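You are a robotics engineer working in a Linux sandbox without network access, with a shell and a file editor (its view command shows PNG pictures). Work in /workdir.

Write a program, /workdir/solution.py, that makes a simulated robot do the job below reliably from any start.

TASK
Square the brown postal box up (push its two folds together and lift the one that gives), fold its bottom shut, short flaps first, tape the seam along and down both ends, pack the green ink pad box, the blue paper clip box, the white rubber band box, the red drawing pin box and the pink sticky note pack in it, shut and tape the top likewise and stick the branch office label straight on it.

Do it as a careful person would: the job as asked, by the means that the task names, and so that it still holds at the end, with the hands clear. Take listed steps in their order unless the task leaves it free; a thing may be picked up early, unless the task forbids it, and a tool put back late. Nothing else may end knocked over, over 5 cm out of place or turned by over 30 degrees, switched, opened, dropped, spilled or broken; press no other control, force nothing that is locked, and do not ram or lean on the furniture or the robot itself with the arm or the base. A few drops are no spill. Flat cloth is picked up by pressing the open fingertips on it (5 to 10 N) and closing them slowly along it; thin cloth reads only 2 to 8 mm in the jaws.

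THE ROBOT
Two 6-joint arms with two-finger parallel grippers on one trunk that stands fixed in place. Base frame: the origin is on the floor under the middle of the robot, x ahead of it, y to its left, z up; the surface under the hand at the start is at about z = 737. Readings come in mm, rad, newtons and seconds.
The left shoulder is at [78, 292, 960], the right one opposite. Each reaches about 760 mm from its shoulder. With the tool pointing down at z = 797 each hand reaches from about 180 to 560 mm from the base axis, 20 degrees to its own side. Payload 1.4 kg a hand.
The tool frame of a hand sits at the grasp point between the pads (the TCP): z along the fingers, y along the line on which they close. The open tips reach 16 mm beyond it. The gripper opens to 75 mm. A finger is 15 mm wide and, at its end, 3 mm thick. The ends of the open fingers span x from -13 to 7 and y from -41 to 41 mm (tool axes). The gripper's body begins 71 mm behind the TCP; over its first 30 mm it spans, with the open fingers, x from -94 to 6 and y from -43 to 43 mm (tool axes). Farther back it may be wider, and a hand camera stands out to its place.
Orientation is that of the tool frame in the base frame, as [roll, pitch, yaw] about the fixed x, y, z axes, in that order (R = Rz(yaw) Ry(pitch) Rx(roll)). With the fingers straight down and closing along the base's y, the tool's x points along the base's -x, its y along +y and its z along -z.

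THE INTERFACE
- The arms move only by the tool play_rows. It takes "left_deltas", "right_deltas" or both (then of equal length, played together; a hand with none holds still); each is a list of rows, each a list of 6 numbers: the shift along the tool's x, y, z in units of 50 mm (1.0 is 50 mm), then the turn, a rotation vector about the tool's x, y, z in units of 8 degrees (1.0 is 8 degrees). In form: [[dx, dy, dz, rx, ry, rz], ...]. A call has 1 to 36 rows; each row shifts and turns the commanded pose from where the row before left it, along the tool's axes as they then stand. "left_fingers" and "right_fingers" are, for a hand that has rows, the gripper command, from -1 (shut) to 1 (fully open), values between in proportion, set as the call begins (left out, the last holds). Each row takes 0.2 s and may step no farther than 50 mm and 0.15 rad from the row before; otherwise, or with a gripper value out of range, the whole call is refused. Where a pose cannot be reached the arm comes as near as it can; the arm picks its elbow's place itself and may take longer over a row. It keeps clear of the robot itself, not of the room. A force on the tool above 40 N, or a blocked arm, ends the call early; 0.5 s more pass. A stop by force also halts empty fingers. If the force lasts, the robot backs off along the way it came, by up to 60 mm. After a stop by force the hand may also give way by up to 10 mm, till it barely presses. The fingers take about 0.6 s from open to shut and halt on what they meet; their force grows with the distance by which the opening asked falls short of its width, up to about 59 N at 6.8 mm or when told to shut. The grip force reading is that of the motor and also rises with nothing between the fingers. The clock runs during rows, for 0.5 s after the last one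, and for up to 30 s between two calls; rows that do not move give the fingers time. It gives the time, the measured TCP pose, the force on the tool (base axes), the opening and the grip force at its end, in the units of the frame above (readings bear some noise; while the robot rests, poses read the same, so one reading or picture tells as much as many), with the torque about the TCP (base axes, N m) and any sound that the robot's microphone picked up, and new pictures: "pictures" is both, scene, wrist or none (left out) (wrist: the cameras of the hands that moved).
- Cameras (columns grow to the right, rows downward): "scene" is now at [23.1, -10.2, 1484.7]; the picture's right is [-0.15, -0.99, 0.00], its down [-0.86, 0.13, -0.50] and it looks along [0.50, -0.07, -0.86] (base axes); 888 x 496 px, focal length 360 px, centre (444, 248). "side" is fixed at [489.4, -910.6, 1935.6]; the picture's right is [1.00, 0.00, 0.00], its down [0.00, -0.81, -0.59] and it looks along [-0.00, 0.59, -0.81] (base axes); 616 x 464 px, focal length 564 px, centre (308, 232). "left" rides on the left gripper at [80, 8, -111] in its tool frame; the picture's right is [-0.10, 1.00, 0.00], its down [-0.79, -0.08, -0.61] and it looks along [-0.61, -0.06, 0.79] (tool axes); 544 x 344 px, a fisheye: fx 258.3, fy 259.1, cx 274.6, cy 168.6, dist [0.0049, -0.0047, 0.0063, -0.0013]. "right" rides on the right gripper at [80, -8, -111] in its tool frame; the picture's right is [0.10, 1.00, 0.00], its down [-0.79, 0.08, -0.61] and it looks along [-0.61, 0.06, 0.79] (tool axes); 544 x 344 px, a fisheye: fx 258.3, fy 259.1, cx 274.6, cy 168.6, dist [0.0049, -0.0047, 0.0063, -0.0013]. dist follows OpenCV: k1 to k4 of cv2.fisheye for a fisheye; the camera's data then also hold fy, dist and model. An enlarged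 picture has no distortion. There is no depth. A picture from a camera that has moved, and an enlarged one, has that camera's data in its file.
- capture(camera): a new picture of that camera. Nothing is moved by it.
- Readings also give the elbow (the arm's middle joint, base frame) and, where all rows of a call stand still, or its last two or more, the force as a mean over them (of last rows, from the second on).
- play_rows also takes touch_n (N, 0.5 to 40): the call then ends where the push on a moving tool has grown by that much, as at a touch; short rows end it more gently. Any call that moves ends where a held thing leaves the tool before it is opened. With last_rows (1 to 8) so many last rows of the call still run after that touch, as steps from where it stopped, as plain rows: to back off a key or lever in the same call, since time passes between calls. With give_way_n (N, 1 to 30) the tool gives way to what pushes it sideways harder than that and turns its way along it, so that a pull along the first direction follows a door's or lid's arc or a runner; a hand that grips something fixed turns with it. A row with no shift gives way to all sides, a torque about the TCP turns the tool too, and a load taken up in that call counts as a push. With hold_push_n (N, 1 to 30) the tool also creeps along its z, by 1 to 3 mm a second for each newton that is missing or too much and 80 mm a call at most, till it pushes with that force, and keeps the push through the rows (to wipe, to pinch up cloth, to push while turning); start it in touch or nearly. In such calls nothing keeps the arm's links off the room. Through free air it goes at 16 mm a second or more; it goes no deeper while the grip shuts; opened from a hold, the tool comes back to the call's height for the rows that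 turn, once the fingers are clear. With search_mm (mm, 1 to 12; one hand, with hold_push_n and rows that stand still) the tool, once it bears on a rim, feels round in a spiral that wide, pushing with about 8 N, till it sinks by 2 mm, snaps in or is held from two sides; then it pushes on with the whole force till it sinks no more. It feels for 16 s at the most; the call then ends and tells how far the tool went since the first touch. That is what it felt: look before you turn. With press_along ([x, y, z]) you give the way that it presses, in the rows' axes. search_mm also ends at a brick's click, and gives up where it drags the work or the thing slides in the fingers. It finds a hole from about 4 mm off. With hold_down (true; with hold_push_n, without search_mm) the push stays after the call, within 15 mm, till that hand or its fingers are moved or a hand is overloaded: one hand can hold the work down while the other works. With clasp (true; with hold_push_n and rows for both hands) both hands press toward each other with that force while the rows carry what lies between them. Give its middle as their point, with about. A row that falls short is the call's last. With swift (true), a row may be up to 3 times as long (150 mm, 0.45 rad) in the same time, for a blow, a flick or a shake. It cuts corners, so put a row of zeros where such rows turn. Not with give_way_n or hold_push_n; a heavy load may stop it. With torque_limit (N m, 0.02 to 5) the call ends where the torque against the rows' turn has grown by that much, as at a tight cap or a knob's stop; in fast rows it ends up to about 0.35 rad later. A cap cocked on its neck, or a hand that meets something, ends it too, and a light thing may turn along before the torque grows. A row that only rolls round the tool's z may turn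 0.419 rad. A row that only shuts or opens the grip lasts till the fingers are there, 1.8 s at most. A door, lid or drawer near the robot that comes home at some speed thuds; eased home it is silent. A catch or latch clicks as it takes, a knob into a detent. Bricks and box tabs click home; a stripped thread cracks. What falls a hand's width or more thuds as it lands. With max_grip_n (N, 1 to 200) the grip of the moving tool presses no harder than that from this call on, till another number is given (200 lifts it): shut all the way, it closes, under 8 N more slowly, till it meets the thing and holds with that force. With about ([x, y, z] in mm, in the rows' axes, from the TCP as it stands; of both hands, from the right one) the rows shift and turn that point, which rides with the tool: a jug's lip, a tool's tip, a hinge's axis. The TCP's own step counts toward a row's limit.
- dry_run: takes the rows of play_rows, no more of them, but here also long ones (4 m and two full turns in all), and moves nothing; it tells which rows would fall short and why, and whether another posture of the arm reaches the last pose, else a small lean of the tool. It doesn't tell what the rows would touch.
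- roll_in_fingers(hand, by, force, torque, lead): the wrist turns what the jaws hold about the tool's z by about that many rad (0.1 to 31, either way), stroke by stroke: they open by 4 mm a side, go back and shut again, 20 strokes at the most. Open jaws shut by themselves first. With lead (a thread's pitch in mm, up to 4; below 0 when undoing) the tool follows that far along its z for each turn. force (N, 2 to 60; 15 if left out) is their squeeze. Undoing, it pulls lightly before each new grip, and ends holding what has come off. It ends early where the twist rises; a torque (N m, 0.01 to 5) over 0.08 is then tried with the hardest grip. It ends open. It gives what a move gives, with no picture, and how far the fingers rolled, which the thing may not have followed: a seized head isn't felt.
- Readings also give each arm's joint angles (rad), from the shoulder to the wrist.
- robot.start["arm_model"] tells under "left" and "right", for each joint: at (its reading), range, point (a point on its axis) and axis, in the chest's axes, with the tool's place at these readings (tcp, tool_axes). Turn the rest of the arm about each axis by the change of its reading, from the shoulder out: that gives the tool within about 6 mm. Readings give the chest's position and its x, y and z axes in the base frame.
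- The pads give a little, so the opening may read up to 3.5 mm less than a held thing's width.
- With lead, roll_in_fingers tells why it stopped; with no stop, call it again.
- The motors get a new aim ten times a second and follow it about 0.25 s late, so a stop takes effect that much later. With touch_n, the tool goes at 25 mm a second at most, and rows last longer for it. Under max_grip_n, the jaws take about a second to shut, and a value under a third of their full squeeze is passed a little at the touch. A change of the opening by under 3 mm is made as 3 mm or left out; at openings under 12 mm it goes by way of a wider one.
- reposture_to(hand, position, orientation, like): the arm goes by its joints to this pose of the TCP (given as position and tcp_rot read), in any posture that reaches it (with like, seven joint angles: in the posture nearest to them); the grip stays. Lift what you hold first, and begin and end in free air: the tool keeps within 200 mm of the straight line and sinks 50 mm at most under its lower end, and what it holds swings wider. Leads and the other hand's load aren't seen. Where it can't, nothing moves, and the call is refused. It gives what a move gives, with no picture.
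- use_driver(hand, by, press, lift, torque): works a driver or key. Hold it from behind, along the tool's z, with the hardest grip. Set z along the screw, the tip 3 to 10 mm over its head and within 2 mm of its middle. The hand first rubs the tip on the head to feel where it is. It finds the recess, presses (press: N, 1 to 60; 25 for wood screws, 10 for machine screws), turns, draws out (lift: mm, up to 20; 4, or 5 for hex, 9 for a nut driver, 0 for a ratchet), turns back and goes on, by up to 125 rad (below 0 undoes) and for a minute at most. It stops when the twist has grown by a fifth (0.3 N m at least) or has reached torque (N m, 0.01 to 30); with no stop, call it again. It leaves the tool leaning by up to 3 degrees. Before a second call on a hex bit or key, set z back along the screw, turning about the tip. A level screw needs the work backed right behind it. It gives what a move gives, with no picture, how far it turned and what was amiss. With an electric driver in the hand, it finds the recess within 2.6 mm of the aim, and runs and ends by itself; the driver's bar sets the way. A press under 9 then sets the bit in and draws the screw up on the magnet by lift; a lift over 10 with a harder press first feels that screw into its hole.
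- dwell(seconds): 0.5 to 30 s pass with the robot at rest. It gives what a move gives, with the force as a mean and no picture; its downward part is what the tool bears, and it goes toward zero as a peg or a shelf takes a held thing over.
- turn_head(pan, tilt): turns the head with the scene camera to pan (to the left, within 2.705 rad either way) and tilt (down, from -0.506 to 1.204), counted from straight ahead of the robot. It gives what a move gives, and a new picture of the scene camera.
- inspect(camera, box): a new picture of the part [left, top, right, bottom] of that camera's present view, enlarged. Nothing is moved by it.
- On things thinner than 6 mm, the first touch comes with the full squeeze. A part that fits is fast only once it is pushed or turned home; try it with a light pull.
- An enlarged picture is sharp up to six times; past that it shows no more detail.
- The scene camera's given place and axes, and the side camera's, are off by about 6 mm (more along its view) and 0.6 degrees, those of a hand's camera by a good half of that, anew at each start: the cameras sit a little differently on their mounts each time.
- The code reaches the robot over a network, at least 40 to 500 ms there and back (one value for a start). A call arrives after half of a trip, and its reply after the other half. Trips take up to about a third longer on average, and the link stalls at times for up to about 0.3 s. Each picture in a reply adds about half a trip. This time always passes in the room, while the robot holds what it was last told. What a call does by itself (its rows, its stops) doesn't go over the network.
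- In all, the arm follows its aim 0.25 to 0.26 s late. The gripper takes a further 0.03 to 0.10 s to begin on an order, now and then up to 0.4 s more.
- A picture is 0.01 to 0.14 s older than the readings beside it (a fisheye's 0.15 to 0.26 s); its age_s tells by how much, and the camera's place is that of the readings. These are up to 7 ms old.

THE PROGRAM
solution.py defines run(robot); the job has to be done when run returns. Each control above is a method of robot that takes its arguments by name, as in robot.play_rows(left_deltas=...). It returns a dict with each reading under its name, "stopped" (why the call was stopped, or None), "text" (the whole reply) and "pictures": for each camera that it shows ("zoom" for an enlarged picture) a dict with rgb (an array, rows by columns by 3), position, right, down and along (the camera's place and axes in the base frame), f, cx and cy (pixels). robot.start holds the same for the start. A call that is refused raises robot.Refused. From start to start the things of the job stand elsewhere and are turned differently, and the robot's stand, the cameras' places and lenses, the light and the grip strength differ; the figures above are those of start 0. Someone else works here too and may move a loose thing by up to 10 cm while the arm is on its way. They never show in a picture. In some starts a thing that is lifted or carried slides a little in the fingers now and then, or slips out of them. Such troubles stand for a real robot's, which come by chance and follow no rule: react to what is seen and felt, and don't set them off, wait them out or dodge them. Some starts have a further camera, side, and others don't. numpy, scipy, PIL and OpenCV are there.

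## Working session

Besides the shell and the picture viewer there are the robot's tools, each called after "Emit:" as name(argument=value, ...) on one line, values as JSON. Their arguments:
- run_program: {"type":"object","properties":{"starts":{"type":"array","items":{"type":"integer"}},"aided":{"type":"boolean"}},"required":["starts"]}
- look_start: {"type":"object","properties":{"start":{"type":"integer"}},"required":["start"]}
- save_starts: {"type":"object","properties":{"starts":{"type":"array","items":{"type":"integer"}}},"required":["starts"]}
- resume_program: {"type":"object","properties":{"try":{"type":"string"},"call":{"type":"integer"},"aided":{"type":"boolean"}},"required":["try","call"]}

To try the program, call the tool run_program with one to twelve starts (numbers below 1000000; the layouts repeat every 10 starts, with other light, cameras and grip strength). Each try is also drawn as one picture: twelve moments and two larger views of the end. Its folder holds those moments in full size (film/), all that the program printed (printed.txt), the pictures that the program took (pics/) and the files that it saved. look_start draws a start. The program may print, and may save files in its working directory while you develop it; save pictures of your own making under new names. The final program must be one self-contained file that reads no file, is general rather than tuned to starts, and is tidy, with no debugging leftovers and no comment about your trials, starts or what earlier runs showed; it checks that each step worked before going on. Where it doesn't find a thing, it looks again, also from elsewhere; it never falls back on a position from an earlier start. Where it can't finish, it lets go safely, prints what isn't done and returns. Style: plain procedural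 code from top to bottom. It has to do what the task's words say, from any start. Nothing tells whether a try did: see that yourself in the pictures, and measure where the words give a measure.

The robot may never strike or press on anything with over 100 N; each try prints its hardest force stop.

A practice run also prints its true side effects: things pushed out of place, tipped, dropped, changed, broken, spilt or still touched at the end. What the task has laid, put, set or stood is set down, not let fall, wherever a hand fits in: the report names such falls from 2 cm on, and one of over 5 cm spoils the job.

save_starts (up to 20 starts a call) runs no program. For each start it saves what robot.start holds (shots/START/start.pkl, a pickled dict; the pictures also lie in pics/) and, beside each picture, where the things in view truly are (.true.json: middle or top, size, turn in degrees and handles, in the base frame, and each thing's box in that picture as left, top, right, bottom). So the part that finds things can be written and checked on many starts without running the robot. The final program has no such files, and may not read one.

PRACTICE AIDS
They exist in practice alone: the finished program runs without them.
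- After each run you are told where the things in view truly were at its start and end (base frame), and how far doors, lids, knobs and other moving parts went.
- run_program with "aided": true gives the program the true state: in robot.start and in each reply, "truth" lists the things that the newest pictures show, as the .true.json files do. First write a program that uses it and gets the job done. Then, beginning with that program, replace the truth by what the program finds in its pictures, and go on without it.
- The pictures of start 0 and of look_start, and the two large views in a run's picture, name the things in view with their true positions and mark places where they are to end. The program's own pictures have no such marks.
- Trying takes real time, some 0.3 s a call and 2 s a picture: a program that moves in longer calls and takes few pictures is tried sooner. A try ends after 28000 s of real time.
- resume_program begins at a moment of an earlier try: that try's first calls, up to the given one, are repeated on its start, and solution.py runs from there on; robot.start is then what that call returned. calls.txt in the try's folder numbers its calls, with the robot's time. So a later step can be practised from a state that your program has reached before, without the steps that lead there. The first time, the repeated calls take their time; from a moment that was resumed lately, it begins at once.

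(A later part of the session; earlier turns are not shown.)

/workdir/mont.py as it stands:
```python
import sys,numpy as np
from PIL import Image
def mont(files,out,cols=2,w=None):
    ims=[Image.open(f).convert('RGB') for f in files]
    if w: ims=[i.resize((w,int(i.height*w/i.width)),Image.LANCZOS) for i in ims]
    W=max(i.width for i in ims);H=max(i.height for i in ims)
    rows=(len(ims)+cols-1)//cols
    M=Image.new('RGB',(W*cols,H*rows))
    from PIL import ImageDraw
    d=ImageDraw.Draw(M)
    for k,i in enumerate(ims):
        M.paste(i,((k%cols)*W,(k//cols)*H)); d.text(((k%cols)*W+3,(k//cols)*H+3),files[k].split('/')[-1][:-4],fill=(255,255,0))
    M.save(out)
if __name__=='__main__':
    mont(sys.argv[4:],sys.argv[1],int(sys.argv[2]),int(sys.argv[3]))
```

Emit:
run_program(starts=[140,141,142,143,144,145,147,148])

```text
start 140: the program ran to its end; ended at 1634 s after 544 calls; force stops 1, the hardest at 43 N; side effects: none; picture: runs/117_start140/film.png
truly, at the start (base frame, mm): green ink pad box middle [494.0, 313.0, 764.0], turned -99.0 degrees; brown postal box inside top [389.0, 20.0, 824.0], turned -99.0 degrees; blue paper clip box middle [385.0, 330.0, 766.0], turned -99.0 degrees; white rubber band box middle [547.0, 213.0, 768.0], turned -99.0 degrees; red drawing pin box middle [367.0, 242.0, 767.0], turned -99.0 degrees; pink sticky note pack middle [454.0, 228.0, 769.0], turned -99.0 degrees; branch office label middle [359.0, -502.0, 820.0], turned -75.0 degrees; label feeder middle [384.0, -496.0, 783.0], turned -75.0 degrees; red tape gun middle [357.0, -327.0, 774.0], turned -9.0 degrees; goods board middle [465.0, 272.0, 749.0], turned -99.0 degrees; brown postal box left bottom flap middle [355.0, 61.0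, 753.0], turned to 0.0 degrees (shut 90.0, open 0.0); brown postal box left wall middle [434.0, 49.0, 753.0], turned to 2.0 degrees (shut 90.0, open 0.0); brown postal box front bottom flap middle [345.0, 27.0, 747.0], turned to 0.0 degrees (shut 90.0, open 0.0); brown postal box left top flap middle [513.0, 37.0, 753.0], turned to 0.0 degrees (shut 90.0, open 0.0); brown postal box right bottom flap middle [321.0, -157.0, 749.0], turned to -0.0 degrees (shut 90.0, open 0.0); brown postal box right wall middle [400.0, -169.0, 749.0], turned to 2.0 degrees (shut 90.0, open 0.0)
truly, at the end (base frame, mm): brown postal box middle [495.0, -3.0, 793.0], turned -44.0 degrees; green ink pad box middle [492.0, -83.0, 793.0], turned -135.0 degrees; brown postal box inside top [442.0, -58.0, 753.0], turned -44.0 degrees; blue paper clip box middle [416.0, -85.0, 763.0], turned -133.0 degrees; white rubber band box middle [507.0, -83.0, 767.0], turned -134.0 degrees; red drawing pin box middle [455.0, -37.0, 763.0], turned -134.0 degrees; pink sticky note pack middle [468.0, -134.0, 768.0], turned -132.0 degrees; branch office label middle [463.0, -34.0, 840.0], turned 46.0 degrees; red tape gun middle [350.0, -335.0, 774.0], turned -13.0 degrees; label feeder middle [384.0, -496.0, 783.0], turned -75.0 degrees; goods board middle [465.0, 272.0, 749.0], turned -99.0 degrees; brown postal box back wall middle [388.0, -113.0, 793.0], turned to 90.2 degrees (shut 90.0, open 0.0); brown postal box back top flap middle [415.0, -86.0, 838.0], turned to 90.2 degrees (shut 90.0, open 0.0); brown postal box left wall middle [362.0, 20.0, 793.0], turned to 89.8 degrees (shut 90.0, open 0.0); brown postal box left top flap middle [389.0, -7.0, 834.0], turned to 89.9 degrees (shut 90.0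, open 0.0); brown postal box right top flap middle [495.0, -109.0, 834.0], turned to 89.9 degrees (shut 90.0, open 0.0)
truly, parts that move: brown postal box left bottom flap turns from 90 (shut) to 0 (open) degrees: 0 at the start, 0 to 109.5 on the way, 89.7 at the end; brown postal box left wall turns from 90 (shut) to 0 (open) degrees: 2 at the start, 2 to 135 on the way, 89.8 at the end; brown postal box front bottom flap turns from 90 (shut) to 0 (open) degrees: 0 at the start, -0.6 to 90.3 on the way, 90 at the end; brown postal box left top flap turns from 90 (shut) to 0 (open) degrees: 0 at the start, -0.6 to 109.5 on the way, 89.9 at the end; brown postal box right bottom flap turns from 90 (shut) to 0 (open) degrees: -0 at the start, -0 to 115.7 on the way, 89.7 at the end; brown postal box right wall turns from 90 (shut) to 0 (open) degrees: 2 at the start, 2 to 91.4 on the way, 89.8 at the end; brown postal box back wall turns from 90 (shut) to 0 (open) degrees: 178 at the start, 45 to 178 on the way, 90.2 at the end; brown postal box back top flap turns from 90 (shut) to 0 (open) degrees: 0 at the start, -1.2 to 90.3 on the way, 90.2 at the end
Trouble with taping the top: the tape does not hold the seam from end to end.
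Trouble with laying the label on: stopped in row 2 (right hand): the force on the tool passed its limit at 43 N (the readings are from after the stop); the commanded pose is now the measured one.
Trouble with laying the label on: the label is not in the fingers.
The parcel is packed, taped and labelled.

start 141: the program ran to its end; ended at 1640 s after 546 calls; force stops 1, the hardest at 40 N; side effects: none; picture: runs/117_start141/film.png
truly, at the start (base frame, mm): brown postal box middle [536.0, 186.0, 745.0], turned -65.0 degrees; green ink pad box middle [455.0, 477.0, 762.0], turned -86.0 degrees; brown postal box inside top [500.0, 170.0, 822.0], turned -65.0 degrees; blue paper clip box middle [345.0, 469.0, 764.0], turned -86.0 degrees; white rubber band box middle [529.0, 392.0, 766.0], turned -86.0 degrees; red drawing pin box middle [348.0, 379.0, 765.0], turned -86.0 degrees; pink sticky note pack middle [435.0, 385.0, 767.0], turned -86.0 degrees; branch office label middle [605.0, -331.0, 818.0], turned -74.0 degrees; goods board middle [436.0, 430.0, 747.0], turned -86.0 degrees; brown postal box left bottom flap middle [448.0, 185.0, 751.0], turned to 0.0 degrees (shut 90.0, open 0.0); brown postal box front bottom flap middle [460.0, 151.0, 745.0], turned to 0.0 degrees (shut 90.0, open 0.0); brown postal box back bottom flap middle [523.0, 15.0, 754.0], turned to 0.0 degrees (shut 90.0, open 0.0); brown postal box left wall middle [521.0, 218.0, 751.0], turned to 2.0 degrees (shut 90.0, open 0.0); brown postal box right bottom flap middle [541.0, -15.0, 748.0], turned to -0.0 degrees (shut 90.0, open 0.0); brown postal box left top flap middle [594.0, 252.0, 751.0], turned to 0.0 degrees (shut 90.0, open 0.0); brown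 postal box back wall middle [599.0, 50.0, 754.0], turned to 178.0 degrees (shut 90.0, open 0.0)
truly, at the end (base frame, mm): brown postal box middle [487.0, 157.0, 791.0], turned -16.0 degrees; green ink pad box middle [526.0, 89.0, 791.0], turned -107.0 degrees; brown postal box inside top [465.0, 84.0, 751.0], turned -16.0 degrees; blue paper clip box middle [456.0, 52.0, 760.0], turned -106.0 degrees; white rubber band box middle [534.0, 95.0, 765.0], turned -108.0 degrees; red drawing pin box middle [471.0, 117.0, 761.0], turned -105.0 degrees; pink sticky note pack middle [529.0, 27.0, 766.0], turned -106.0 degrees; branch office label middle [520.0, 105.0, 838.0], turned -112.0 degrees; brown postal box left top flap middle [394.0, 104.0, 832.0], turned to 89.9 degrees (shut 90.0, open 0.0); brown postal box left wall middle [357.0, 115.0, 791.0], turned to 90.1 degrees (shut 90.0, open 0.0); brown postal box front top flap middle [476.0, 121.0, 836.0], turned to 90.2 degrees (shut 90.0, open 0.0); goods board middle [436.0, 431.0, 747.0], turned -86.0 degrees; brown postal box back top flap middle [454.0, 47.0, 836.0], turned to 90.2 degrees (shut 90.0, open 0.0); brown postal box left bottom flap middle [394.0, 104.0, 749.0], turned to 89.7 degrees (shut 90.0, open 0.0); brown postal box front bottom flap middle [476.0, 121.0, 745.0], turned to 90.0 degrees (shut 90.0, open 0.0); brown postal box right top flap middle [536.0, 63.0, 832.0], turned to 89.9 degrees (shut 90.0, open 0.0)
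truly, parts that move: brown postal box left bottom flap turns from 90 (shut) to 0 (open) degrees: 0 at the start, 0 to 109.8 on the way, 89.7 at the end; brown postal box front bottom flap turns from 90 (shut) to 0 (open) degrees: 0 at the start, -1.4 to 90.3 on the way, 90 at the end; brown postal box back bottom flap turns from 90 (shut) to 0 (open) degrees: 0 at the start, -13.9 to 90 on the way, 90 at the end; brown postal box left wall turns from 90 (shut) to 0 (open) degrees: 2 at the start, 2 to 135 on the way, 90.1 at the end; brown postal box right bottom flap turns from 90 (shut) to 0 (open) degrees: -0 at the start, -0 to 109.7 on the way, 89.7 at the end; brown postal box left top flap turns from 90 (shut) to 0 (open) degrees: 0 at the start, 0 to 114.8 on the way, 89.9 at the end; brown postal box back wall turns from 90 (shut) to 0 (open) degrees: 178 at the start, 45 to 178 on the way, 89.9 at the end; brown postal box front top flap turns from 90 (shut) to 0 (open) degrees: 0 at the start, -0.1 to 90.3 on the way, 90.2 at the end
Trouble with squaring the box up: stopped in row 10 (right hand): the force on the tool passed its limit at 40 N (the readings are from after the stop); the commanded pose is now the measured one.
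Trouble with taping the top: the tape gun's roller has left its way.
Trouble with laying the label on: stopped in row 15 (right hand): the held thing left the tool; the commanded pose is now the measured one.
The parcel is packed, taped and labelled.

start 142: the program ran to its end; ended at 1459 s after 473 calls; force stops 0; side effects: none; picture: runs/117_start142/film.png
truly, at the start (base frame, mm): green ink pad box middle [392.0, 503.0, 752.0], turned -75.0 degrees; brown postal box inside top [412.0, 206.0, 812.0], turned -76.0 degrees; blue paper clip box middle [286.0, 475.0, 754.0], turned -75.0 degrees; white rubber band box middle [481.0, 433.0, 756.0], turned -75.0 degrees; red drawing pin box middle [305.0, 387.0, 755.0], turned -75.0 degrees; pink sticky note pack middle [390.0, 409.0, 757.0], turned -75.0 degrees; branch office label middle [580.0, -300.0, 808.0], turned -52.0 degrees; brown postal box back bottom flap middle [405.0, 50.0, 744.0], turned to 0.0 degrees (shut 90.0, open 0.0); brown postal box front bottom flap middle [369.0, 195.0, 735.0], turned to 0.0 degrees (shut 90.0, open 0.0); brown postal box back wall middle [486.0, 70.0, 744.0], turned to 178.0 degrees (shut 90.0, open 0.0); brown postal box left bottom flap middle [364.0, 230.0, 742.0], turned to 0.0 degrees (shut 90.0, open 0.0); goods board middle [382.0, 454.0, 737.0], turned -75.0 degrees; brown postal box left wall middle [442.0, 249.0, 742.0], turned to 2.0 degrees (shut 90.0, open 0.0); red tape gun middle [519.0, -138.0, 762.0], turned 13.0 degrees; brown postal box back top flap middle [567.0, 90.0, 744.0], turned to 0.0 degrees (shut 90.0, open 0.0); brown postal box front top flap middle [531.0, 235.0, 735.0], turned to 0.0 degrees (shut 90.0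, open 0.0)
truly, at the end (base frame, mm): brown postal box middle [549.0, 143.0, 781.0], turned -34.0 degrees; green ink pad box middle [569.0, 66.0, 781.0], turned -124.0 degrees; brown postal box inside top [506.0, 80.0, 741.0], turned -34.0 degrees; blue paper clip box middle [491.0, 53.0, 752.0], turned -123.0 degrees; white rubber band box middle [578.0, 69.0, 755.0], turned -126.0 degrees; red drawing pin box middle [519.0, 109.0, 753.0], turned -125.0 degrees; pink sticky note pack middle [544.0, 10.0, 756.0], turned -124.0 degrees; branch office label middle [530.0, 102.0, 828.0], turned 56.0 degrees; brown postal box left top flap middle [445.0, 121.0, 823.0], turned to 89.9 degrees (shut 90.0, open 0.0); brown postal box left wall middle [414.0, 142.0, 781.0], turned to 90.0 degrees (shut 90.0, open 0.0); goods board middle [382.0, 454.0, 737.0], turned -75.0 degrees; brown postal box front top flap middle [528.0, 111.0, 826.0], turned to 90.2 degrees (shut 90.0, open 0.0); brown postal box left bottom flap middle [445.0, 121.0, 739.0], turned to 89.7 degrees (shut 90.0, open 0.0); brown postal box back top flap middle [484.0, 48.0, 826.0], turned to 90.2 degrees (shut 90.0, open 0.0); brown postal box back wall middle [463.0, 16.0, 781.0], turned to 90.0 degrees (shut 90.0, open 0.0); brown postal box front bottom flap middle [528.0, 111.0, 735.0], turned to 90.0 degrees (shut 90.0, open 0.0)
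truly, parts that move: brown postal box back bottom flap turns from 90 (shut) to 0 (open) degrees: 0 at the start, -14.5 to 90.3 on the way, 90 at the end; brown postal box front bottom flap turns from 90 (shut) to 0 (open) degrees: 0 at the start, -1 to 90.3 on the way, 90 at the end; brown postal box back wall turns from 90 (shut) to 0 (open) degrees: 178 at the start, 45 to 178 on the way, 90 at the end; brown postal box left bottom flap turns from 90 (shut) to 0 (open) degrees: 0 at the start, 0 to 109.5 on the way, 89.7 at the end; brown postal box left wall turns from 90 (shut) to 0 (open) degrees: 2 at the start, 2 to 135 on the way, 90 at the end; brown postal box back top flap turns from 90 (shut) to 0 (open) degrees: 0 at the start, -1.7 to 90.3 on the way, 90.2 at the end; brown postal box front top flap turns from 90 (shut) to 0 (open) degrees: 0 at the start, -1.3 to 90.3 on the way, 90.2 at the end; brown postal box right bottom flap turns from 90 (shut) to 0 (open) degrees: -0 at the start, -0 to 110.1 on the way, 89.7 at the end
The parcel is packed, taped and labelled.

start 143: the program ran to its end; ended at 1324 s after 478 calls; force stops 0; side effects: none; picture: runs/117_start143/film.png
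truly, at the start (base frame, mm): green ink pad box middle [517.0, 435.0, 766.0], turned -92.0 degrees; brown postal box inside top [455.0, 153.0, 826.0], turned -102.0 degrees; blue paper clip box middle [407.0, 438.0, 768.0], turned -92.0 degrees; white rubber band box middle [582.0, 343.0, 770.0], turned -92.0 degrees; red drawing pin box middle [400.0, 348.0, 769.0], turned -92.0 degrees; pink sticky note pack middle [488.0, 345.0, 771.0], turned -92.0 degrees; branch office label middle [406.0, -366.0, 823.0], turned -100.0 degrees; brown postal box back bottom flap middle [381.0, 16.0, 758.0], turned to 0.0 degrees (shut 90.0, open 0.0); brown postal box left bottom flap middle [423.0, 196.0, 756.0], turned to 0.0 degrees (shut 90.0, open 0.0); brown postal box back wall middle [463.0, -2.0, 758.0], turned to 178.0 degrees (shut 90.0, open 0.0); brown postal box front bottom flap middle [412.0, 163.0, 749.0], turned to 0.0 degrees (shut 90.0, open 0.0); goods board middle [494.0, 390.0, 751.0], turned -92.0 degrees; brown postal box left wall middle [501.0, 179.0, 756.0], turned to 2.0 degrees (shut 90.0, open 0.0); brown postal box back top flap middle [545.0, -19.0, 758.0], turned to 0.0 degrees (shut 90.0, open 0.0); red tape gun middle [464.0, -211.0, 776.0], turned -3.0 degrees; brown postal box front top flap middle [576.0, 128.0, 749.0], turned to 0.0 degrees (shut 90.0, open 0.0)
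truly, at the end (base frame, mm): brown postal box middle [465.0, 176.0, 795.0], turned -13.0 degrees; green ink pad box middle [508.0, 109.0, 796.0], turned -103.0 degrees; brown postal box inside top [448.0, 101.0, 755.0], turned -13.0 degrees; blue paper clip box middle [441.0, 67.0, 766.0], turned -103.0 degrees; white rubber band box middle [516.0, 116.0, 770.0], turned -104.0 degrees; pink sticky note pack middle [511.0, 50.0, 771.0], turned -102.0 degrees; branch office label middle [455.0, 133.0, 842.0], turned -103.0 degrees; brown postal box left top flap middle [376.0, 118.0, 837.0], turned to 89.9 degrees (shut 90.0, open 0.0); label feeder middle [432.0, -371.0, 785.0], turned -100.0 degrees; brown postal box left wall middle [339.0, 127.0, 795.0], turned to 89.9 degrees (shut 90.0, open 0.0); brown postal box front top flap middle [457.0, 139.0, 840.0], turned to 90.2 degrees (shut 90.0, open 0.0); brown postal box back top flap middle [439.0, 64.0, 840.0], turned to 90.2 degrees (shut 90.0, open 0.0); brown postal box left bottom flap middle [376.0, 118.0, 753.0], turned to 89.7 degrees (shut 90.0, open 0.0); goods board middle [494.0, 390.0, 751.0], turned -92.0 degrees; red tape gun middle [461.0, -212.0, 776.0], turned -2.0 degrees; brown postal box front bottom flap middle [457.0, 139.0, 749.0], turned to 90.0 degrees (shut 90.0, open 0.0)
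truly, parts that move: brown postal box back bottom flap turns from 90 (shut) to 0 (open) degrees: 0 at the start, -13.5 to 90.3 on the way, 90 at the end; brown postal box left bottom flap turns from 90 (shut) to 0 (open) degrees: 0 at the start, 0 to 109.7 on the way, 89.7 at the end; brown postal box back wall turns from 90 (shut) to 0 (open) degrees: 178 at the start, 45 to 178 on the way, 90.1 at the end; brown postal box front bottom flap turns from 90 (shut) to 0 (open) degrees: 0 at the start, -1.2 to 90.3 on the way, 90 at the end; brown postal box left wall turns from 90 (shut) to 0 (open) degrees: 2 at the start, 2 to 135 on the way, 89.9 at the end; brown postal box back top flap turns from 90 (shut) to 0 (open) degrees: 0 at the start, -1.4 to 90.3 on the way, 90.2 at the end; brown postal box front top flap turns from 90 (shut) to 0 (open) degrees: 0 at the start, -0.9 to 90.3 on the way, 90.2 at the end; brown postal box right wall turns from 90 (shut) to 0 (open) degrees: 2 at the start, 2 to 135 on the way, 89.9 at the end
Trouble with packing thing 3 of 5: the blue paper clip box did not go into the box.
The parcel is packed, taped and labelled.

start 144: the program ran to its end; ended at 722 s after 244 calls; force stops 0; side effects: none; picture: runs/117_start144/film.png
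truly, at the start (base frame, mm): green ink pad box middle [468.0, 528.0, 756.0], turned -76.0 degrees; brown postal box inside top [504.0, 235.0, 815.0], turned -80.0 degrees; blue paper clip box middle [361.0, 502.0, 758.0], turned -76.0 degrees; white rubber band box middle [555.0, 457.0, 760.0], turned -76.0 degrees; red drawing pin box middle [378.0, 414.0, 759.0], turned -76.0 degrees; pink sticky note pack middle [463.0, 435.0, 761.0], turned -76.0 degrees; branch office label middle [691.0, -254.0, 812.0], turned -83.0 degrees; brown postal box back bottom flap middle [485.0, 80.0, 748.0], turned to 0.0 degrees (shut 90.0, open 0.0); brown postal box right bottom flap middle [495.0, 46.0, 741.0], turned to -0.0 degrees (shut 90.0, open 0.0); brown postal box front bottom flap middle [461.0, 228.0, 739.0], turned to 0.0 degrees (shut 90.0, open 0.0); brown postal box left bottom flap middle [459.0, 263.0, 745.0], turned to 0.0 degrees (shut 90.0, open 0.0); brown postal box back wall middle [568.0, 94.0, 748.0], turned to 178.0 degrees (shut 90.0, open 0.0); brown postal box right wall middle [574.0, 59.0, 741.0], turned to 2.0 degrees (shut 90.0, open 0.0); goods board middle [457.0, 480.0, 741.0], turned -76.0 degrees; brown postal box left wall middle [537.0, 277.0, 745.0], turned to 2.0 degrees (shut 90.0, open 0.0); red tape gun middle [603.0, -110.0, 766.0], turned 15.0 degrees
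truly, at the end (base frame, mm): brown postal box middle [560.0, 83.0, 784.0], turned -154.0 degrees; green ink pad box middle [468.0, 528.0, 756.0], turned -76.0 degrees; brown postal box inside top [527.0, 153.0, 745.0], turned -154.0 degrees; blue paper clip box middle [361.0, 503.0, 758.0], turned -76.0 degrees; white rubber band box middle [555.0, 457.0, 760.0], turned -76.0 degrees; red drawing pin box middle [378.0, 414.0, 759.0], turned -76.0 degrees; pink sticky note pack middle [463.0, 435.0, 761.0], turned -76.0 degrees; branch office label middle [691.0, -254.0, 812.0], turned -83.0 degrees; brown postal box back top flap middle [493.0, 221.0, 868.0], turned to 0.5 degrees (shut 90.0, open 0.0); brown postal box right top flap middle [426.0, 104.0, 864.0], turned to -0.0 degrees (shut 90.0, open 0.0); brown postal box back wall middle [493.0, 222.0, 784.0], turned to 90.4 degrees (shut 90.0, open 0.0); brown postal box right wall middle [426.0, 104.0, 784.0], turned to 89.6 degrees (shut 90.0, open 0.0); brown postal box right bottom flap middle [460.0, 121.0, 743.0], turned to 89.9 degrees (shut 90.0, open 0.0); goods board middle [457.0, 480.0, 741.0], turned -76.0 degrees; brown postal box back bottom flap middle [509.0, 187.0, 739.0], turned to 90.2 degrees (shut 90.0, open 0.0); brown postal box front top flap middle [560.0, 83.0, 868.0], turned to -0.3 degrees (shut 90.0, open 0.0)
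truly, parts that move: brown postal box back bottom flap turns from 90 (shut) to 0 (open) degrees: 0 at the start, -12.7 to 90.3 on the way, 90.2 at the end; brown postal box right bottom flap turns from 90 (shut) to 0 (open) degrees: -0 at the start, -0 to 108.6 on the way, 89.9 at the end; brown postal box front bottom flap turns from 90 (shut) to 0 (open) degrees: 0 at the start, -0.9 to 90.3 on the way, 90.2 at the end; brown postal box left bottom flap turns from 90 (shut) to 0 (open) degrees: 0 at the start, 0 to 109.5 on the way, 89.9 at the end; brown postal box back wall turns from 90 (shut) to 0 (open) degrees: 178 at the start, 45 to 178 on the way, 90.4 at the end; brown postal box right wall turns from 90 (shut) to 0 (open) degrees: 2 at the start, 2 to 135 on the way, 89.6 at the end; brown postal box left wall turns from 90 (shut) to 0 (open) degrees: 2 at the start, 2 to 135 on the way, 89.6 at the end; brown postal box back top flap turns from 90 (shut) to 0 (open) degrees: 0 at the start, -1.4 to 1.5 on the way, 0.5 at the end
Trouble with setting it for packing: the arms have no room or reach for the next move.
Trouble with setting it for packing: the arms have no room or reach for the next move.
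Trouble with setting it for packing: the arms have no room or reach for the next move.
Trouble with setting it for packing: the arms have no room or reach for the next move.
Trouble with setting it for packing: the arms have no room or reach for the next move.
Trouble with setting it for packing: the arms have no room or reach for the next move.
Trouble with setting it for packing: the arms have no room or reach for the next move.
Trouble with setting it for packing: the arms have no room or reach for the next move.
Trouble with setting it for packing: the arms have no room or reach for the next move.
Not done: setting it for packing; packing thing 1 of 5; packing thing 2 of 5; packing thing 3 of 5; packing thing 4 of 5; packing thing 5 of 5; creasing the right top flap; creasing the left top flap; folding the near top flap; folding the far top flap; turning the box for taping its top; taping the top; putting the tape gun back; laying the label on; pressing the label down.

start 145: the program ran to its end; ended at 1495 s after 467 calls; force stops 0; side effects: none; picture: runs/117_start145/film.png
truly, at the start (base frame, mm): green ink pad box middle [379.0, 445.0, 751.0], turned -88.0 degrees; brown postal box inside top [353.0, 123.0, 810.0], turned -83.0 degrees; blue paper clip box middle [269.0, 441.0, 753.0], turned -88.0 degrees; white rubber band box middle [450.0, 357.0, 755.0], turned -88.0 degrees; red drawing pin box middle [268.0, 351.0, 754.0], turned -88.0 degrees; pink sticky note pack middle [356.0, 354.0, 756.0], turned -88.0 degrees; branch office label middle [471.0, -401.0, 807.0], turned -57.0 degrees; label feeder middle [493.0, -387.0, 769.0], turned -57.0 degrees; red tape gun middle [408.0, -223.0, 761.0], turned 8.0 degrees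; brown postal box left bottom flap middle [309.0, 153.0, 740.0], turned to 0.0 degrees (shut 90.0, open 0.0); goods board middle [358.0, 399.0, 736.0], turned -88.0 degrees; brown postal box left wall middle [388.0, 162.0, 740.0], turned to 2.0 degrees (shut 90.0, open 0.0); brown postal box front bottom flap middle [309.0, 118.0, 734.0], turned to 0.0 degrees (shut 90.0, open 0.0); brown postal box left top flap middle [468.0, 171.0, 740.0], turned to 0.0 degrees (shut 90.0, open 0.0); brown postal box right bottom flap middle [334.0, -66.0, 736.0], turned to -0.0 degrees (shut 90.0, open 0.0); brown postal box front top flap middle [476.0, 137.0, 734.0], turned to 0.0 degrees (shut 90.0, open 0.0)
truly, at the end (base frame, mm): brown postal box middle [533.0, 54.0, 779.0], turned -36.0 degrees; green ink pad box middle [550.0, -18.0, 780.0], turned -126.0 degrees; brown postal box inside top [488.0, -8.0, 740.0], turned -36.0 degrees; blue paper clip box middle [473.0, -35.0, 750.0], turned -124.0 degrees; white rubber band box middle [557.0, -19.0, 754.0], turned -125.0 degrees; red drawing pin box middle [503.0, 20.0, 765.0], turned -122.0 degrees; pink sticky note pack middle [523.0, -76.0, 755.0], turned -126.0 degrees; branch office label middle [512.0, 14.0, 827.0], turned 53.0 degrees; goods board middle [358.0, 399.0, 736.0], turned -88.0 degrees; label feeder middle [493.0, -387.0, 769.0], turned -57.0 degrees; red tape gun middle [406.0, -228.0, 761.0], turned 6.0 degrees; brown postal box left top flap middle [430.0, 34.0, 821.0], turned to 89.8 degrees (shut 90.0, open 0.0); brown postal box left wall middle [398.0, 55.0, 779.0], turned to 88.8 degrees (shut 90.0, open 0.0); brown postal box front top flap middle [510.0, 23.0, 825.0], turned to 90.1 degrees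 (shut 90.0, open 0.0); brown postal box back wall middle [446.0, -73.0, 779.0], turned to 91.2 degrees (shut 90.0, open 0.0); brown postal box left bottom flap middle [430.0, 34.0, 737.0], turned to 89.7 degrees (shut 90.0, open 0.0)
truly, parts that move: brown postal box left bottom flap turns from 90 (shut) to 0 (open) degrees: 0 at the start, 0 to 109.1 on the way, 89.7 at the end; brown postal box left wall turns from 90 (shut) to 0 (open) degrees: 2 at the start, 2 to 135 on the way, 88.8 at the end; brown postal box front bottom flap turns from 90 (shut) to 0 (open) degrees: 0 at the start, -0.8 to 90.4 on the way, 90 at the end; brown postal box left top flap turns from 90 (shut) to 0 (open) degrees: 0 at the start, 0 to 114.4 on the way, 89.8 at the end; brown postal box right bottom flap turns from 90 (shut) to 0 (open) degrees: -0 at the start, -0 to 109.2 on the way, 89.7 at the end; brown postal box front top flap turns from 90 (shut) to 0 (open) degrees: 0 at the start, -1 to 90.1 on the way, 90.1 at the end; brown postal box right wall turns from 90 (shut) to 0 (open) degrees: 2 at the start, 2 to 135 on the way, 88.8 at the end; brown postal box back wall turns from 90 (shut) to 0 (open) degrees: 178 at the start, 45 to 178 on the way, 91.2 at the end
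The parcel is packed, taped and labelled.

start 147: the program ran to its end; ended at 1479 s after 482 calls; force stops 0; side effects: none; picture: runs/117_start147/film.png
truly, at the start (base frame, mm): green ink pad box middle [502.0, 313.0, 752.0], turned -99.0 degrees; brown postal box inside top [422.0, 24.0, 812.0], turned -105.0 degrees; blue paper clip box middle [393.0, 330.0, 754.0], turned -99.0 degrees; white rubber band box middle [555.0, 213.0, 756.0], turned -99.0 degrees; red drawing pin box middle [375.0, 241.0, 755.0], turned -99.0 degrees; pink sticky note pack middle [462.0, 228.0, 757.0], turned -99.0 degrees; branch office label middle [344.0, -509.0, 809.0], turned -75.0 degrees; brown postal box back bottom flap middle [339.0, -108.0, 744.0], turned to 0.0 degrees (shut 90.0, open 0.0); brown postal box right bottom flap middle [334.0, -143.0, 738.0], turned to -0.0 degrees (shut 90.0, open 0.0); brown postal box left bottom flap middle [392.0, 69.0, 742.0], turned to 0.0 degrees (shut 90.0, open 0.0); brown postal box back wall middle [420.0, -131.0, 744.0], turned to 178.0 degrees (shut 90.0, open 0.0); brown postal box front bottom flap middle [379.0, 36.0, 735.0], turned to 0.0 degrees (shut 90.0, open 0.0); brown postal box right wall middle [411.0, -165.0, 738.0], turned to 2.0 degrees (shut 90.0, open 0.0); goods board middle [473.0, 271.0, 737.0], turned -99.0 degrees; brown postal box left wall middle [469.0, 48.0, 742.0], turned to 2.0 degrees (shut 90.0, open 0.0); brown postal box back top flap middle [501.0, -153.0, 744.0], turned to 0.0 degrees (shut 90.0, open 0.0)
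truly, at the end (base frame, mm): brown postal box middle [536.0, 23.0, 781.0], turned -57.0 degrees; green ink pad box middle [522.0, -55.0, 781.0], turned -146.0 degrees; brown postal box inside top [472.0, -19.0, 741.0], turned -57.0 degrees; blue paper clip box middle [448.0, -45.0, 752.0], turned -147.0 degrees; white rubber band box middle [529.0, -57.0, 756.0], turned -151.0 degrees; red drawing pin box middle [490.0, 11.0, 753.0], turned -145.0 degrees; pink sticky note pack middle [482.0, -100.0, 757.0], turned -146.0 degrees; branch office label middle [499.0, -6.0, 828.0], turned 32.0 degrees; red tape gun middle [360.0, -335.0, 762.0], turned -12.0 degrees; label feeder middle [369.0, -502.0, 771.0], turned -74.0 degrees; goods board middle [473.0, 285.0, 737.0], turned -99.0 degrees; brown postal box left wall middle [412.0, 72.0, 781.0], turned to 87.8 degrees (shut 90.0, open 0.0); brown postal box left top flap middle [434.0, 41.0, 823.0], turned to 89.8 degrees (shut 90.0, open 0.0); brown postal box left bottom flap middle [434.0, 41.0, 739.0], turned to 89.7 degrees (shut 90.0, open 0.0); brown postal box back wall middle [411.0, -66.0, 781.0], turned to 92.2 degrees (shut 90.0, open 0.0); brown postal box front top flap middle [504.0, 2.0, 826.0], turned to 90.1 degrees (shut 90.0, open 0.0)
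truly, parts that move: brown postal box back bottom flap turns from 90 (shut) to 0 (open) degrees: 0 at the start, -12.6 to 90.3 on the way, 90 at the end; brown postal box right bottom flap turns from 90 (shut) to 0 (open) degrees: -0 at the start, -0 to 109.3 on the way, 89.7 at the end; brown postal box left bottom flap turns from 90 (shut) to 0 (open) degrees: 0 at the start, 0 to 119.5 on the way, 89.7 at the end; brown postal box back wall turns from 90 (shut) to 0 (open) degrees: 178 at the start, 45 to 178 on the way, 92.2 at the end; brown postal box front bottom flap turns from 90 (shut) to 0 (open) degrees: 0 at the start, -1.2 to 90.3 on the way, 90 at the end; brown postal box right wall turns from 90 (shut) to 0 (open) degrees: 2 at the start, 2 to 135 on the way, 87.8 at the end; brown postal box left wall turns from 90 (shut) to 0 (open) degrees: 2 at the start, 2 to 135 on the way, 87.8 at the end; brown postal box back top flap turns from 90 (shut) to 0 (open) degrees: 0 at the start, -1.5 to 90.3 on the way, 90.1 at the end
The parcel is packed, taped and labelled.

start 148: the program ran to its end; ended at 1441 s after 544 calls; force stops 0; side effects: none; picture: runs/117_start148/film.png
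truly, at the start (base frame, mm): green ink pad box middle [530.0, 268.0, 752.0], turned -100.0 degrees; brown postal box inside top [448.0, -5.0, 812.0], turned -111.0 degrees; blue paper clip box middle [422.0, 288.0, 754.0], turned -100.0 degrees; white rubber band box middle [580.0, 167.0, 756.0], turned -100.0 degrees; red drawing pin box middle [401.0, 200.0, 755.0], turned -100.0 degrees; pink sticky note pack middle [488.0, 184.0, 757.0], turned -100.0 degrees; branch office label middle [320.0, -496.0, 809.0], turned -99.0 degrees; brown postal box back bottom flap middle [353.0, -130.0, 744.0], turned to 0.0 degrees (shut 90.0, open 0.0); brown postal box right bottom flap middle [345.0, -164.0, 738.0], turned to -0.0 degrees (shut 90.0, open 0.0); brown postal box back wall middle [432.0, -159.0, 744.0], turned to 178.0 degrees (shut 90.0, open 0.0); brown postal box right wall middle [419.0, -192.0, 738.0], turned to 2.0 degrees (shut 90.0, open 0.0); brown postal box front bottom flap middle [407.0, 11.0, 735.0], turned to 0.0 degrees (shut 90.0, open 0.0); brown postal box left bottom flap middle [423.0, 42.0, 742.0], turned to 0.0 degrees (shut 90.0, open 0.0); brown postal box back top flap middle [510.0, -189.0, 744.0], turned to 0.0 degrees (shut 90.0, open 0.0); brown postal box right top flap middle [494.0, -221.0, 738.0], turned to -0.0 degrees (shut 90.0, open 0.0); brown postal box left wall middle [498.0, 14.0, 742.0], turned to 2.0 degrees (shut 90.0, open 0.0)
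truly, at the end (base frame, mm): brown postal box middle [536.0, -90.0, 781.0], turned -89.0 degrees; green ink pad box middle [482.0, -145.0, 782.0], turned -179.0 degrees; brown postal box inside top [459.0, -92.0, 741.0], turned -89.0 degrees; blue paper clip box middle [427.0, -92.0, 752.0], turned -179.0 degrees; white rubber band box middle [490.0, -147.0, 756.0], turned 173.0 degrees; red drawing pin box middle [489.0, -78.0, 753.0], turned -180.0 degrees; pink sticky note pack middle [425.0, -164.0, 757.0], turned -180.0 degrees; branch office label middle [490.0, -92.0, 828.0], turned 1.0 degrees; red tape gun middle [382.0, -365.0, 762.0], turned -14.0 degrees; label feeder middle [346.0, -500.0, 771.0], turned -99.0 degrees; brown postal box right top flap middle [461.0, -166.0, 823.0], turned to 89.8 degrees (shut 90.0, open 0.0); brown postal box right wall middle [461.0, -204.0, 781.0], turned to 89.9 degrees (shut 90.0, open 0.0); goods board middle [500.0, 228.0, 737.0], turned -100.0 degrees; brown postal box back top flap middle [420.0, -93.0, 826.0], turned to 90.1 degrees (shut 90.0, open 0.0); brown postal box back wall middle [382.0, -94.0, 781.0], turned to 90.1 degrees (shut 90.0, open 0.0); brown postal box right bottom flap middle [461.0, -166.0, 739.0], turned to 89.7 degrees (shut 90.0, open 0.0)
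truly, parts that move: brown postal box back bottom flap turns from 90 (shut) to 0 (open) degrees: 0 at the start, -13.7 to 90.3 on the way, 90 at the end; brown postal box right bottom flap turns from 90 (shut) to 0 (open) degrees: -0 at the start, -0 to 109.2 on the way, 89.7 at the end; brown postal box back wall turns from 90 (shut) to 0 (open) degrees: 178 at the start, 45 to 178 on the way, 90.1 at the end; brown postal box right wall turns from 90 (shut) to 0 (open) degrees: 2 at the start, 2 to 135 on the way, 89.9 at the end; brown postal box front bottom flap turns from 90 (shut) to 0 (open) degrees: 0 at the start, -0.7 to 90.3 on the way, 90 at the end; brown postal box left bottom flap turns from 90 (shut) to 0 (open) degrees: 0 at the start, 0 to 113.4 on the way, 89.7 at the end; brown postal box back top flap turns from 90 (shut) to 0 (open) degrees: 0 at the start, -1.3 to 90.3 on the way, 90.1 at the end; brown postal box right top flap turns from 90 (shut) to 0 (open) degrees: -0 at the start, -1.5 to 112.2 on the way, 89.8 at the end
The parcel is packed, taped and labelled.
```

```bash
cd /workdir; ls runs/117_start144/film runs/117_start144/pics | tail -42 | grep png | tr '\n' ' '; tail -32 runs/117_start144/calls.txt | tr '\n' ';'; python3 mont.py v/a.png 3 520 $(ls runs/117_start144/pics/*zoom.png | tail -6)
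```

```text
235_zoom.png 236_left.png 236_right.png 237_zoom.png 243_left.png 243_right.png 245_zoom.png 246_left.png 246_right.png 247_zoom.png 251_left.png 251_right.png 252_zoom.png 253_left.png 253_right.png 255_left.png 255_right.png 256_zoom.png 262_left.png 262_right.png 263_zoom.png 213 636.6 s inspect;214 650.6 s play_rows;215 652.0 s play_rows;216 652.2 s inspect;217 655.1 s play_rows;218 658.5 s play_rows;219 664.2 s play_rows;220 665.8 s play_rows;221 667.4 s play_rows;222 670.9 s play_rows;223 671.1 s inspect;224 677.3 s play_rows;225 678.3 s play_rows;226 682.0 s play_rows;227 683.0 s play_rows;228 686.4 s play_rows;229 687.3 s play_rows;230 691.3 s play_rows;231 692.3 s play_rows;232 695.6 s play_rows;233 696.6 s play_rows;234 701.0 s play_rows;235 701.9 s play_rows;236 705.3 s play_rows;237 706.3 s play_rows;238 710.5 s play_rows;239 711.5 s play_rows;240 715.2 s play_rows;241 716.1 s play_rows;242 717.1 s play_rows;243 718.1 s play_rows;244 721.7 s play_rows;
```

View /workdir/v/a.png

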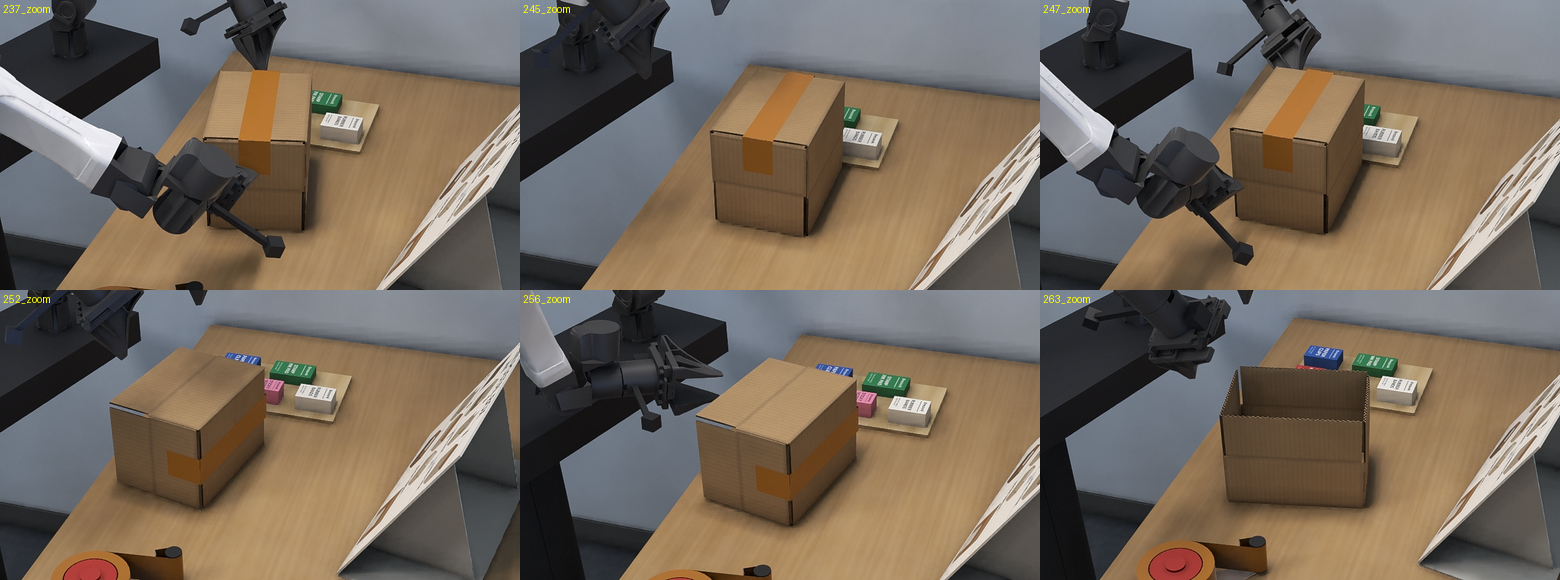

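```bash
cd /workdir && cat mock.py
```

```text
"""kinematic mock of the whole job on the true layouts: python3 mock.py [-v] layouts..."""
from off import *
import json,io
V='-v' in sys.argv
def truth(n):
    T={}
    for m in(n,n+10,n+20,n+30):
        for f in glob.glob(f'/workdir/shots/{m}/pics/*.true.json'):
            j=json.load(open(f))
            for t in (j if isinstance(j,list) else j['things']): T.setdefault(t['name'].replace('brown postal box ',''),t)
    return T
LAY={0:(417,-60,-99,359,-502,-75),1:(568,119,-65,605,-331,-74),2:(469,143,-76,580,-300,-52),3:(478,71,-102,406,-366,-100),4:(556,168,-80,691,-254,-83),5:(402,53,-83,471,-401,-57),6:(457,-46,-87,492,-503,-90),7:(441,-59,-105,344,-509,-75),8:(458,-89,-111,320,-496,-99),9:(481,-118,-94,451,-566,-80)}
M=SimpleNamespace()
def why(covers):
    r={'arms':between(*covers['left'],*covers['right']).min()}
    for h,(c,ra) in covers.items():
        r[h[0]+'self']=between(c[:,:10],ra[:10],c[:,14:],ra[14:]).min()
        for n in S.solids:
            k=slice(4,23) if n=='box' or n in M.touch else slice(4,None)
            for so in S.solids[n]:
                if n=='box' and M.nobox: continue
                r[h[0]+':'+n[:6]]=min(r.get(h[0]+':'+n[:6],99),(distance(so,c[:,k])-ra[k]).min())
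    return r
def play(paths,**o):
    S.heard+='rip';M.rows+=max(map(len,paths.values()))+3.5;M.calls+=1;S.reply=[];cov={}
    for h in HANDS:
        a=paths.get(h,[S.arm[h].aim]);q,m=joints_for(h,a);cov[h]=cover(h,q,[x.gap for x in a])
        i=m.argmin();j=np.minimum(q[i]-JOINT_MIN,JOINT_MAX-q[i]);k=h[0]+(f'q{j.argmin()+1}' if j.min()<=m[i] else 'reach');M.r[k]=min(M.r.get(k,99),m[i])
        S.arm[h].q,S.arm[h].aim=q[-1],a[-1]
        if a[-1].gap is not None: M.was[h]=S.arm[h].gap or M.was[h];S.arm[h].gap=a[-1].gap
    for k,v in why(cov).items(): M.r[k]=min(M.r.get(k,99),v)
job.play=play;job.settle=lambda *a,**k:None;job.feel=lambda h,at=None:S.arm[h].aim;job.close_up=lambda *a:None
job.look_from=lambda g,pace=1:(job.travel({**{h:resting(h) for h in HANDS if not S.arm[h].load},**g}),[0]*len(g))[1];job.fit_box=lambda v,l,*a:(l[0]>50 and note_box(angles=90*WALLS),True)[1];job.find=lambda t,*a,**k:S.place[t.name]
off_fit=job.fit;job.fit=lambda v,s,g,*a:Fit(g,1,1);D.trace=False;job.gap=lambda h:3 if M.was[h] in(44,36) else 21.8 if h=='right' else M.was[h]-20
for name in ('bare_stretches','check_tape','check_packed','check_label','check_feeder'): setattr(job,name,lambda *a,**k:None)
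job.line_up=lambda v:[[[aim_on(S.box.place+vec(0,0,middle(S.box)+47.3,0),a) for a in l] for l in h] for h in (FIRST_HALF,SECOND_HALF)]
job.whiteness=lambda *a:1;job.check_label=lambda:label_place(S.box)
def setup(n):
    T=truth(n);vars(S).clear();S.table=T['green ink pad box']['centre'][2]-19;S.place={};S.box_seen=0;S.heard='';S.rubbing=None;S.squeeze=18;S.strip_laid=False;S.random=np.random.default_rng(0);S.reply=1;L=LAY[n];M.was={h:75 for h in HANDS}
    S.solids={"robot": solids_of([PLATFORM, MAST], np.zeros(4))}
    S.arm={h:SimpleNamespace(error=USUAL_ERROR,load=None,gap=75,heading=np.zeros(6),q=vec(*SURVEY[-1])) for h in HANDS}
    for h in HANDS: p=posture(h,S.arm[h].q);S.arm[h].aim=Aim(p.p,p.R,at=NIL)
    for g in GOODS: t=T[g.name];job.note(g,vec(*t['centre'][:2],S.table+8,wrap(t['yaw']+90,180)))
    G={0:(357,-327,-9),1:(577,-171,13),4:(603,-110,15),6:(447,-336,2),8:(382,-359,-10),9:(448,-388,-5)}.get(n,(*spot_on(vec(*L[:2],0,L[2]+90),vec(0,-280,0))[:2],L[2]+90));t=T.get('red tape gun',dict(centre=G,yaw=G[2]));job.note(GUN,vec(*t['centre'][:2],S.table,t['yaw']));job.note(LABEL,vec(*L[3:5],S.table,L[5]+90))
    c=vec(*L[:2],S.table,L[2]+90);S.box=SimpleNamespace(place=np.r_[spot_on(c,75*Y),c[3]],lying=True,lower_flaps=0,angles=2*WALLS);note_box()
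    g=np.array([S.place[x.name] for x in GOODS]);S.solids['wall']=solids_of([(0,410,2000,400,-500,1000)],g.mean(0))
    S.solids['card']=solids_of([(300,0,200,460,0,100),(340,0,200,460,0,200),(380,0,200,460,0,290)],c);note_homes()
class E(float):
    def __repr__(s): return '%d%s'%(max(s,-99),s.why)
    def __add__(s,o): return mk(float(s)+o,s.why)
def mk(v,w): e=E(v);e.why=w;return e
_rate=job.rate
def rate(paths,touching=(),choice=None,load=None):
    P=_rate(paths,touching,choice,load);r={};cov={}
    for h,a in paths.items():
        q,m=joints_for(h,a);i=m.argmin();j=np.minimum(q[i]-JOINT_MIN,JOINT_MAX-q[i]);k=j.argmin()
        r[h[0]+(f'q{k+1}'+'-+'[int(q[i,k]>(JOINT_MIN+JOINT_MAX)[k]/2)] if j.min()<=m[i] else 'reach')+f'@{i}']=m[i]-1
        if P.ease<-15 and m.min()<-15: break
        cov[h]=c,ra=cover(h,q,[x.gap for x in a],load if h=='right' else None)
        def put(n,v): r[f'{h[0]}:{n}@{v.argmin()}']=v.min()
        put('self',between(c[:,:10],ra[:10],c[:,14:],ra[14:]));c,ra=c[:,4:],ra[4:]
        for n in S.solids:
            if n not in touching: put(n[:3],np.min([(distance(s,c)-ra).min(1) for s in S.solids[n]],0))
        put('table',(c[...,2]-ra-S.table)[:,ra>(9 if 'table' in touching else 0)].min(1))
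    if len(cov)==2: put('arms',between(*cov['left'],*cov['right']))
    return P._replace(ease=mk(P.ease,min(r,key=r.get)))
job.rate=rate
def room(box,poses):
    low,high=extent(box);B=np.array([c+((low+high)/2+LATTICE*(high-low)/2-middle(box)*Z)@R.T for c,R in poses]);b=B[-1]
    r={n[:4]:min(distance(s,B).min() for s in S.solids[n])-5 for n in S.solids if n!='box'};r['edge']=within_table(b[[0,4,30,34,-35,-31,-5,-1]])+45
    k=min(r,key=r.get);return mk(r[k],k)
job.box_room=room
def boxat(x,y,yaw,lower=0,angles=90*WALLS): return SimpleNamespace(place=vec(x,y,S.table,yaw),lying=False,lower_flaps=lower,angles=angles)
def at(n,i): vars(S).clear();vars(S).update(pickle.load(open(f'/tmp/m_{n}_{i}.pkl','rb')))
def bare():
    for n in list(S.solids):
        if n!='robot': del S.solids[n]
if __name__=='__main__':
  for n in [int(a) for a in sys.argv[1:] if a!='-v'] or range(10):
    setup(n);M.rows=M.calls=0;print('L',n,S.home.round());t0=time.time()
    for i,(name,fn,*a) in list(enumerate(STEPS))[1:]:
        pickle.dump(vars(S),open(f'/tmp/m_{n}_{i}.pkl','wb'));M.r={};M.touch=[GUN.name] if 'gun' in fn.__name__ or 'tape' in fn.__name__ else [];M.nobox=any(k in fn.__name__ for k in('pack','fold_','square','stand','overt','set_for','turn_f','turn_b','tape'));t=time.time();err=''
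        try:
            with contextlib.redirect_stdout(io.StringIO()) as o: fn(*a)
        except Failed as e: err='FAILED '+str(e)[:20]+' @'+','.join(f.name for f in traceback.extract_tb(e.__traceback__)[2:-1])+' '
        err+=' '.join(dict.fromkeys(l.split()[-1] for l in o.getvalue().split('\n') if 'ease' in l))
        low={k:int(v) for k,v in M.r.items() if v<-2.9 and not ('pack_n' in fn.__name__ and k[2:5] in 'pin whi blu red gre')}
        if V or low or err: print(f'  {i} {fn.__name__} {(S.box.place-S.home)[[0,1,3]].round().astype(int)} {time.time()-t:.0f}s',low or '',err)
        if 'FAILED' in err: break
    print(f'  sim {M.rows*.2:.0f}s calls {M.calls} cpu {time.time()-t0:.0f}s')
```

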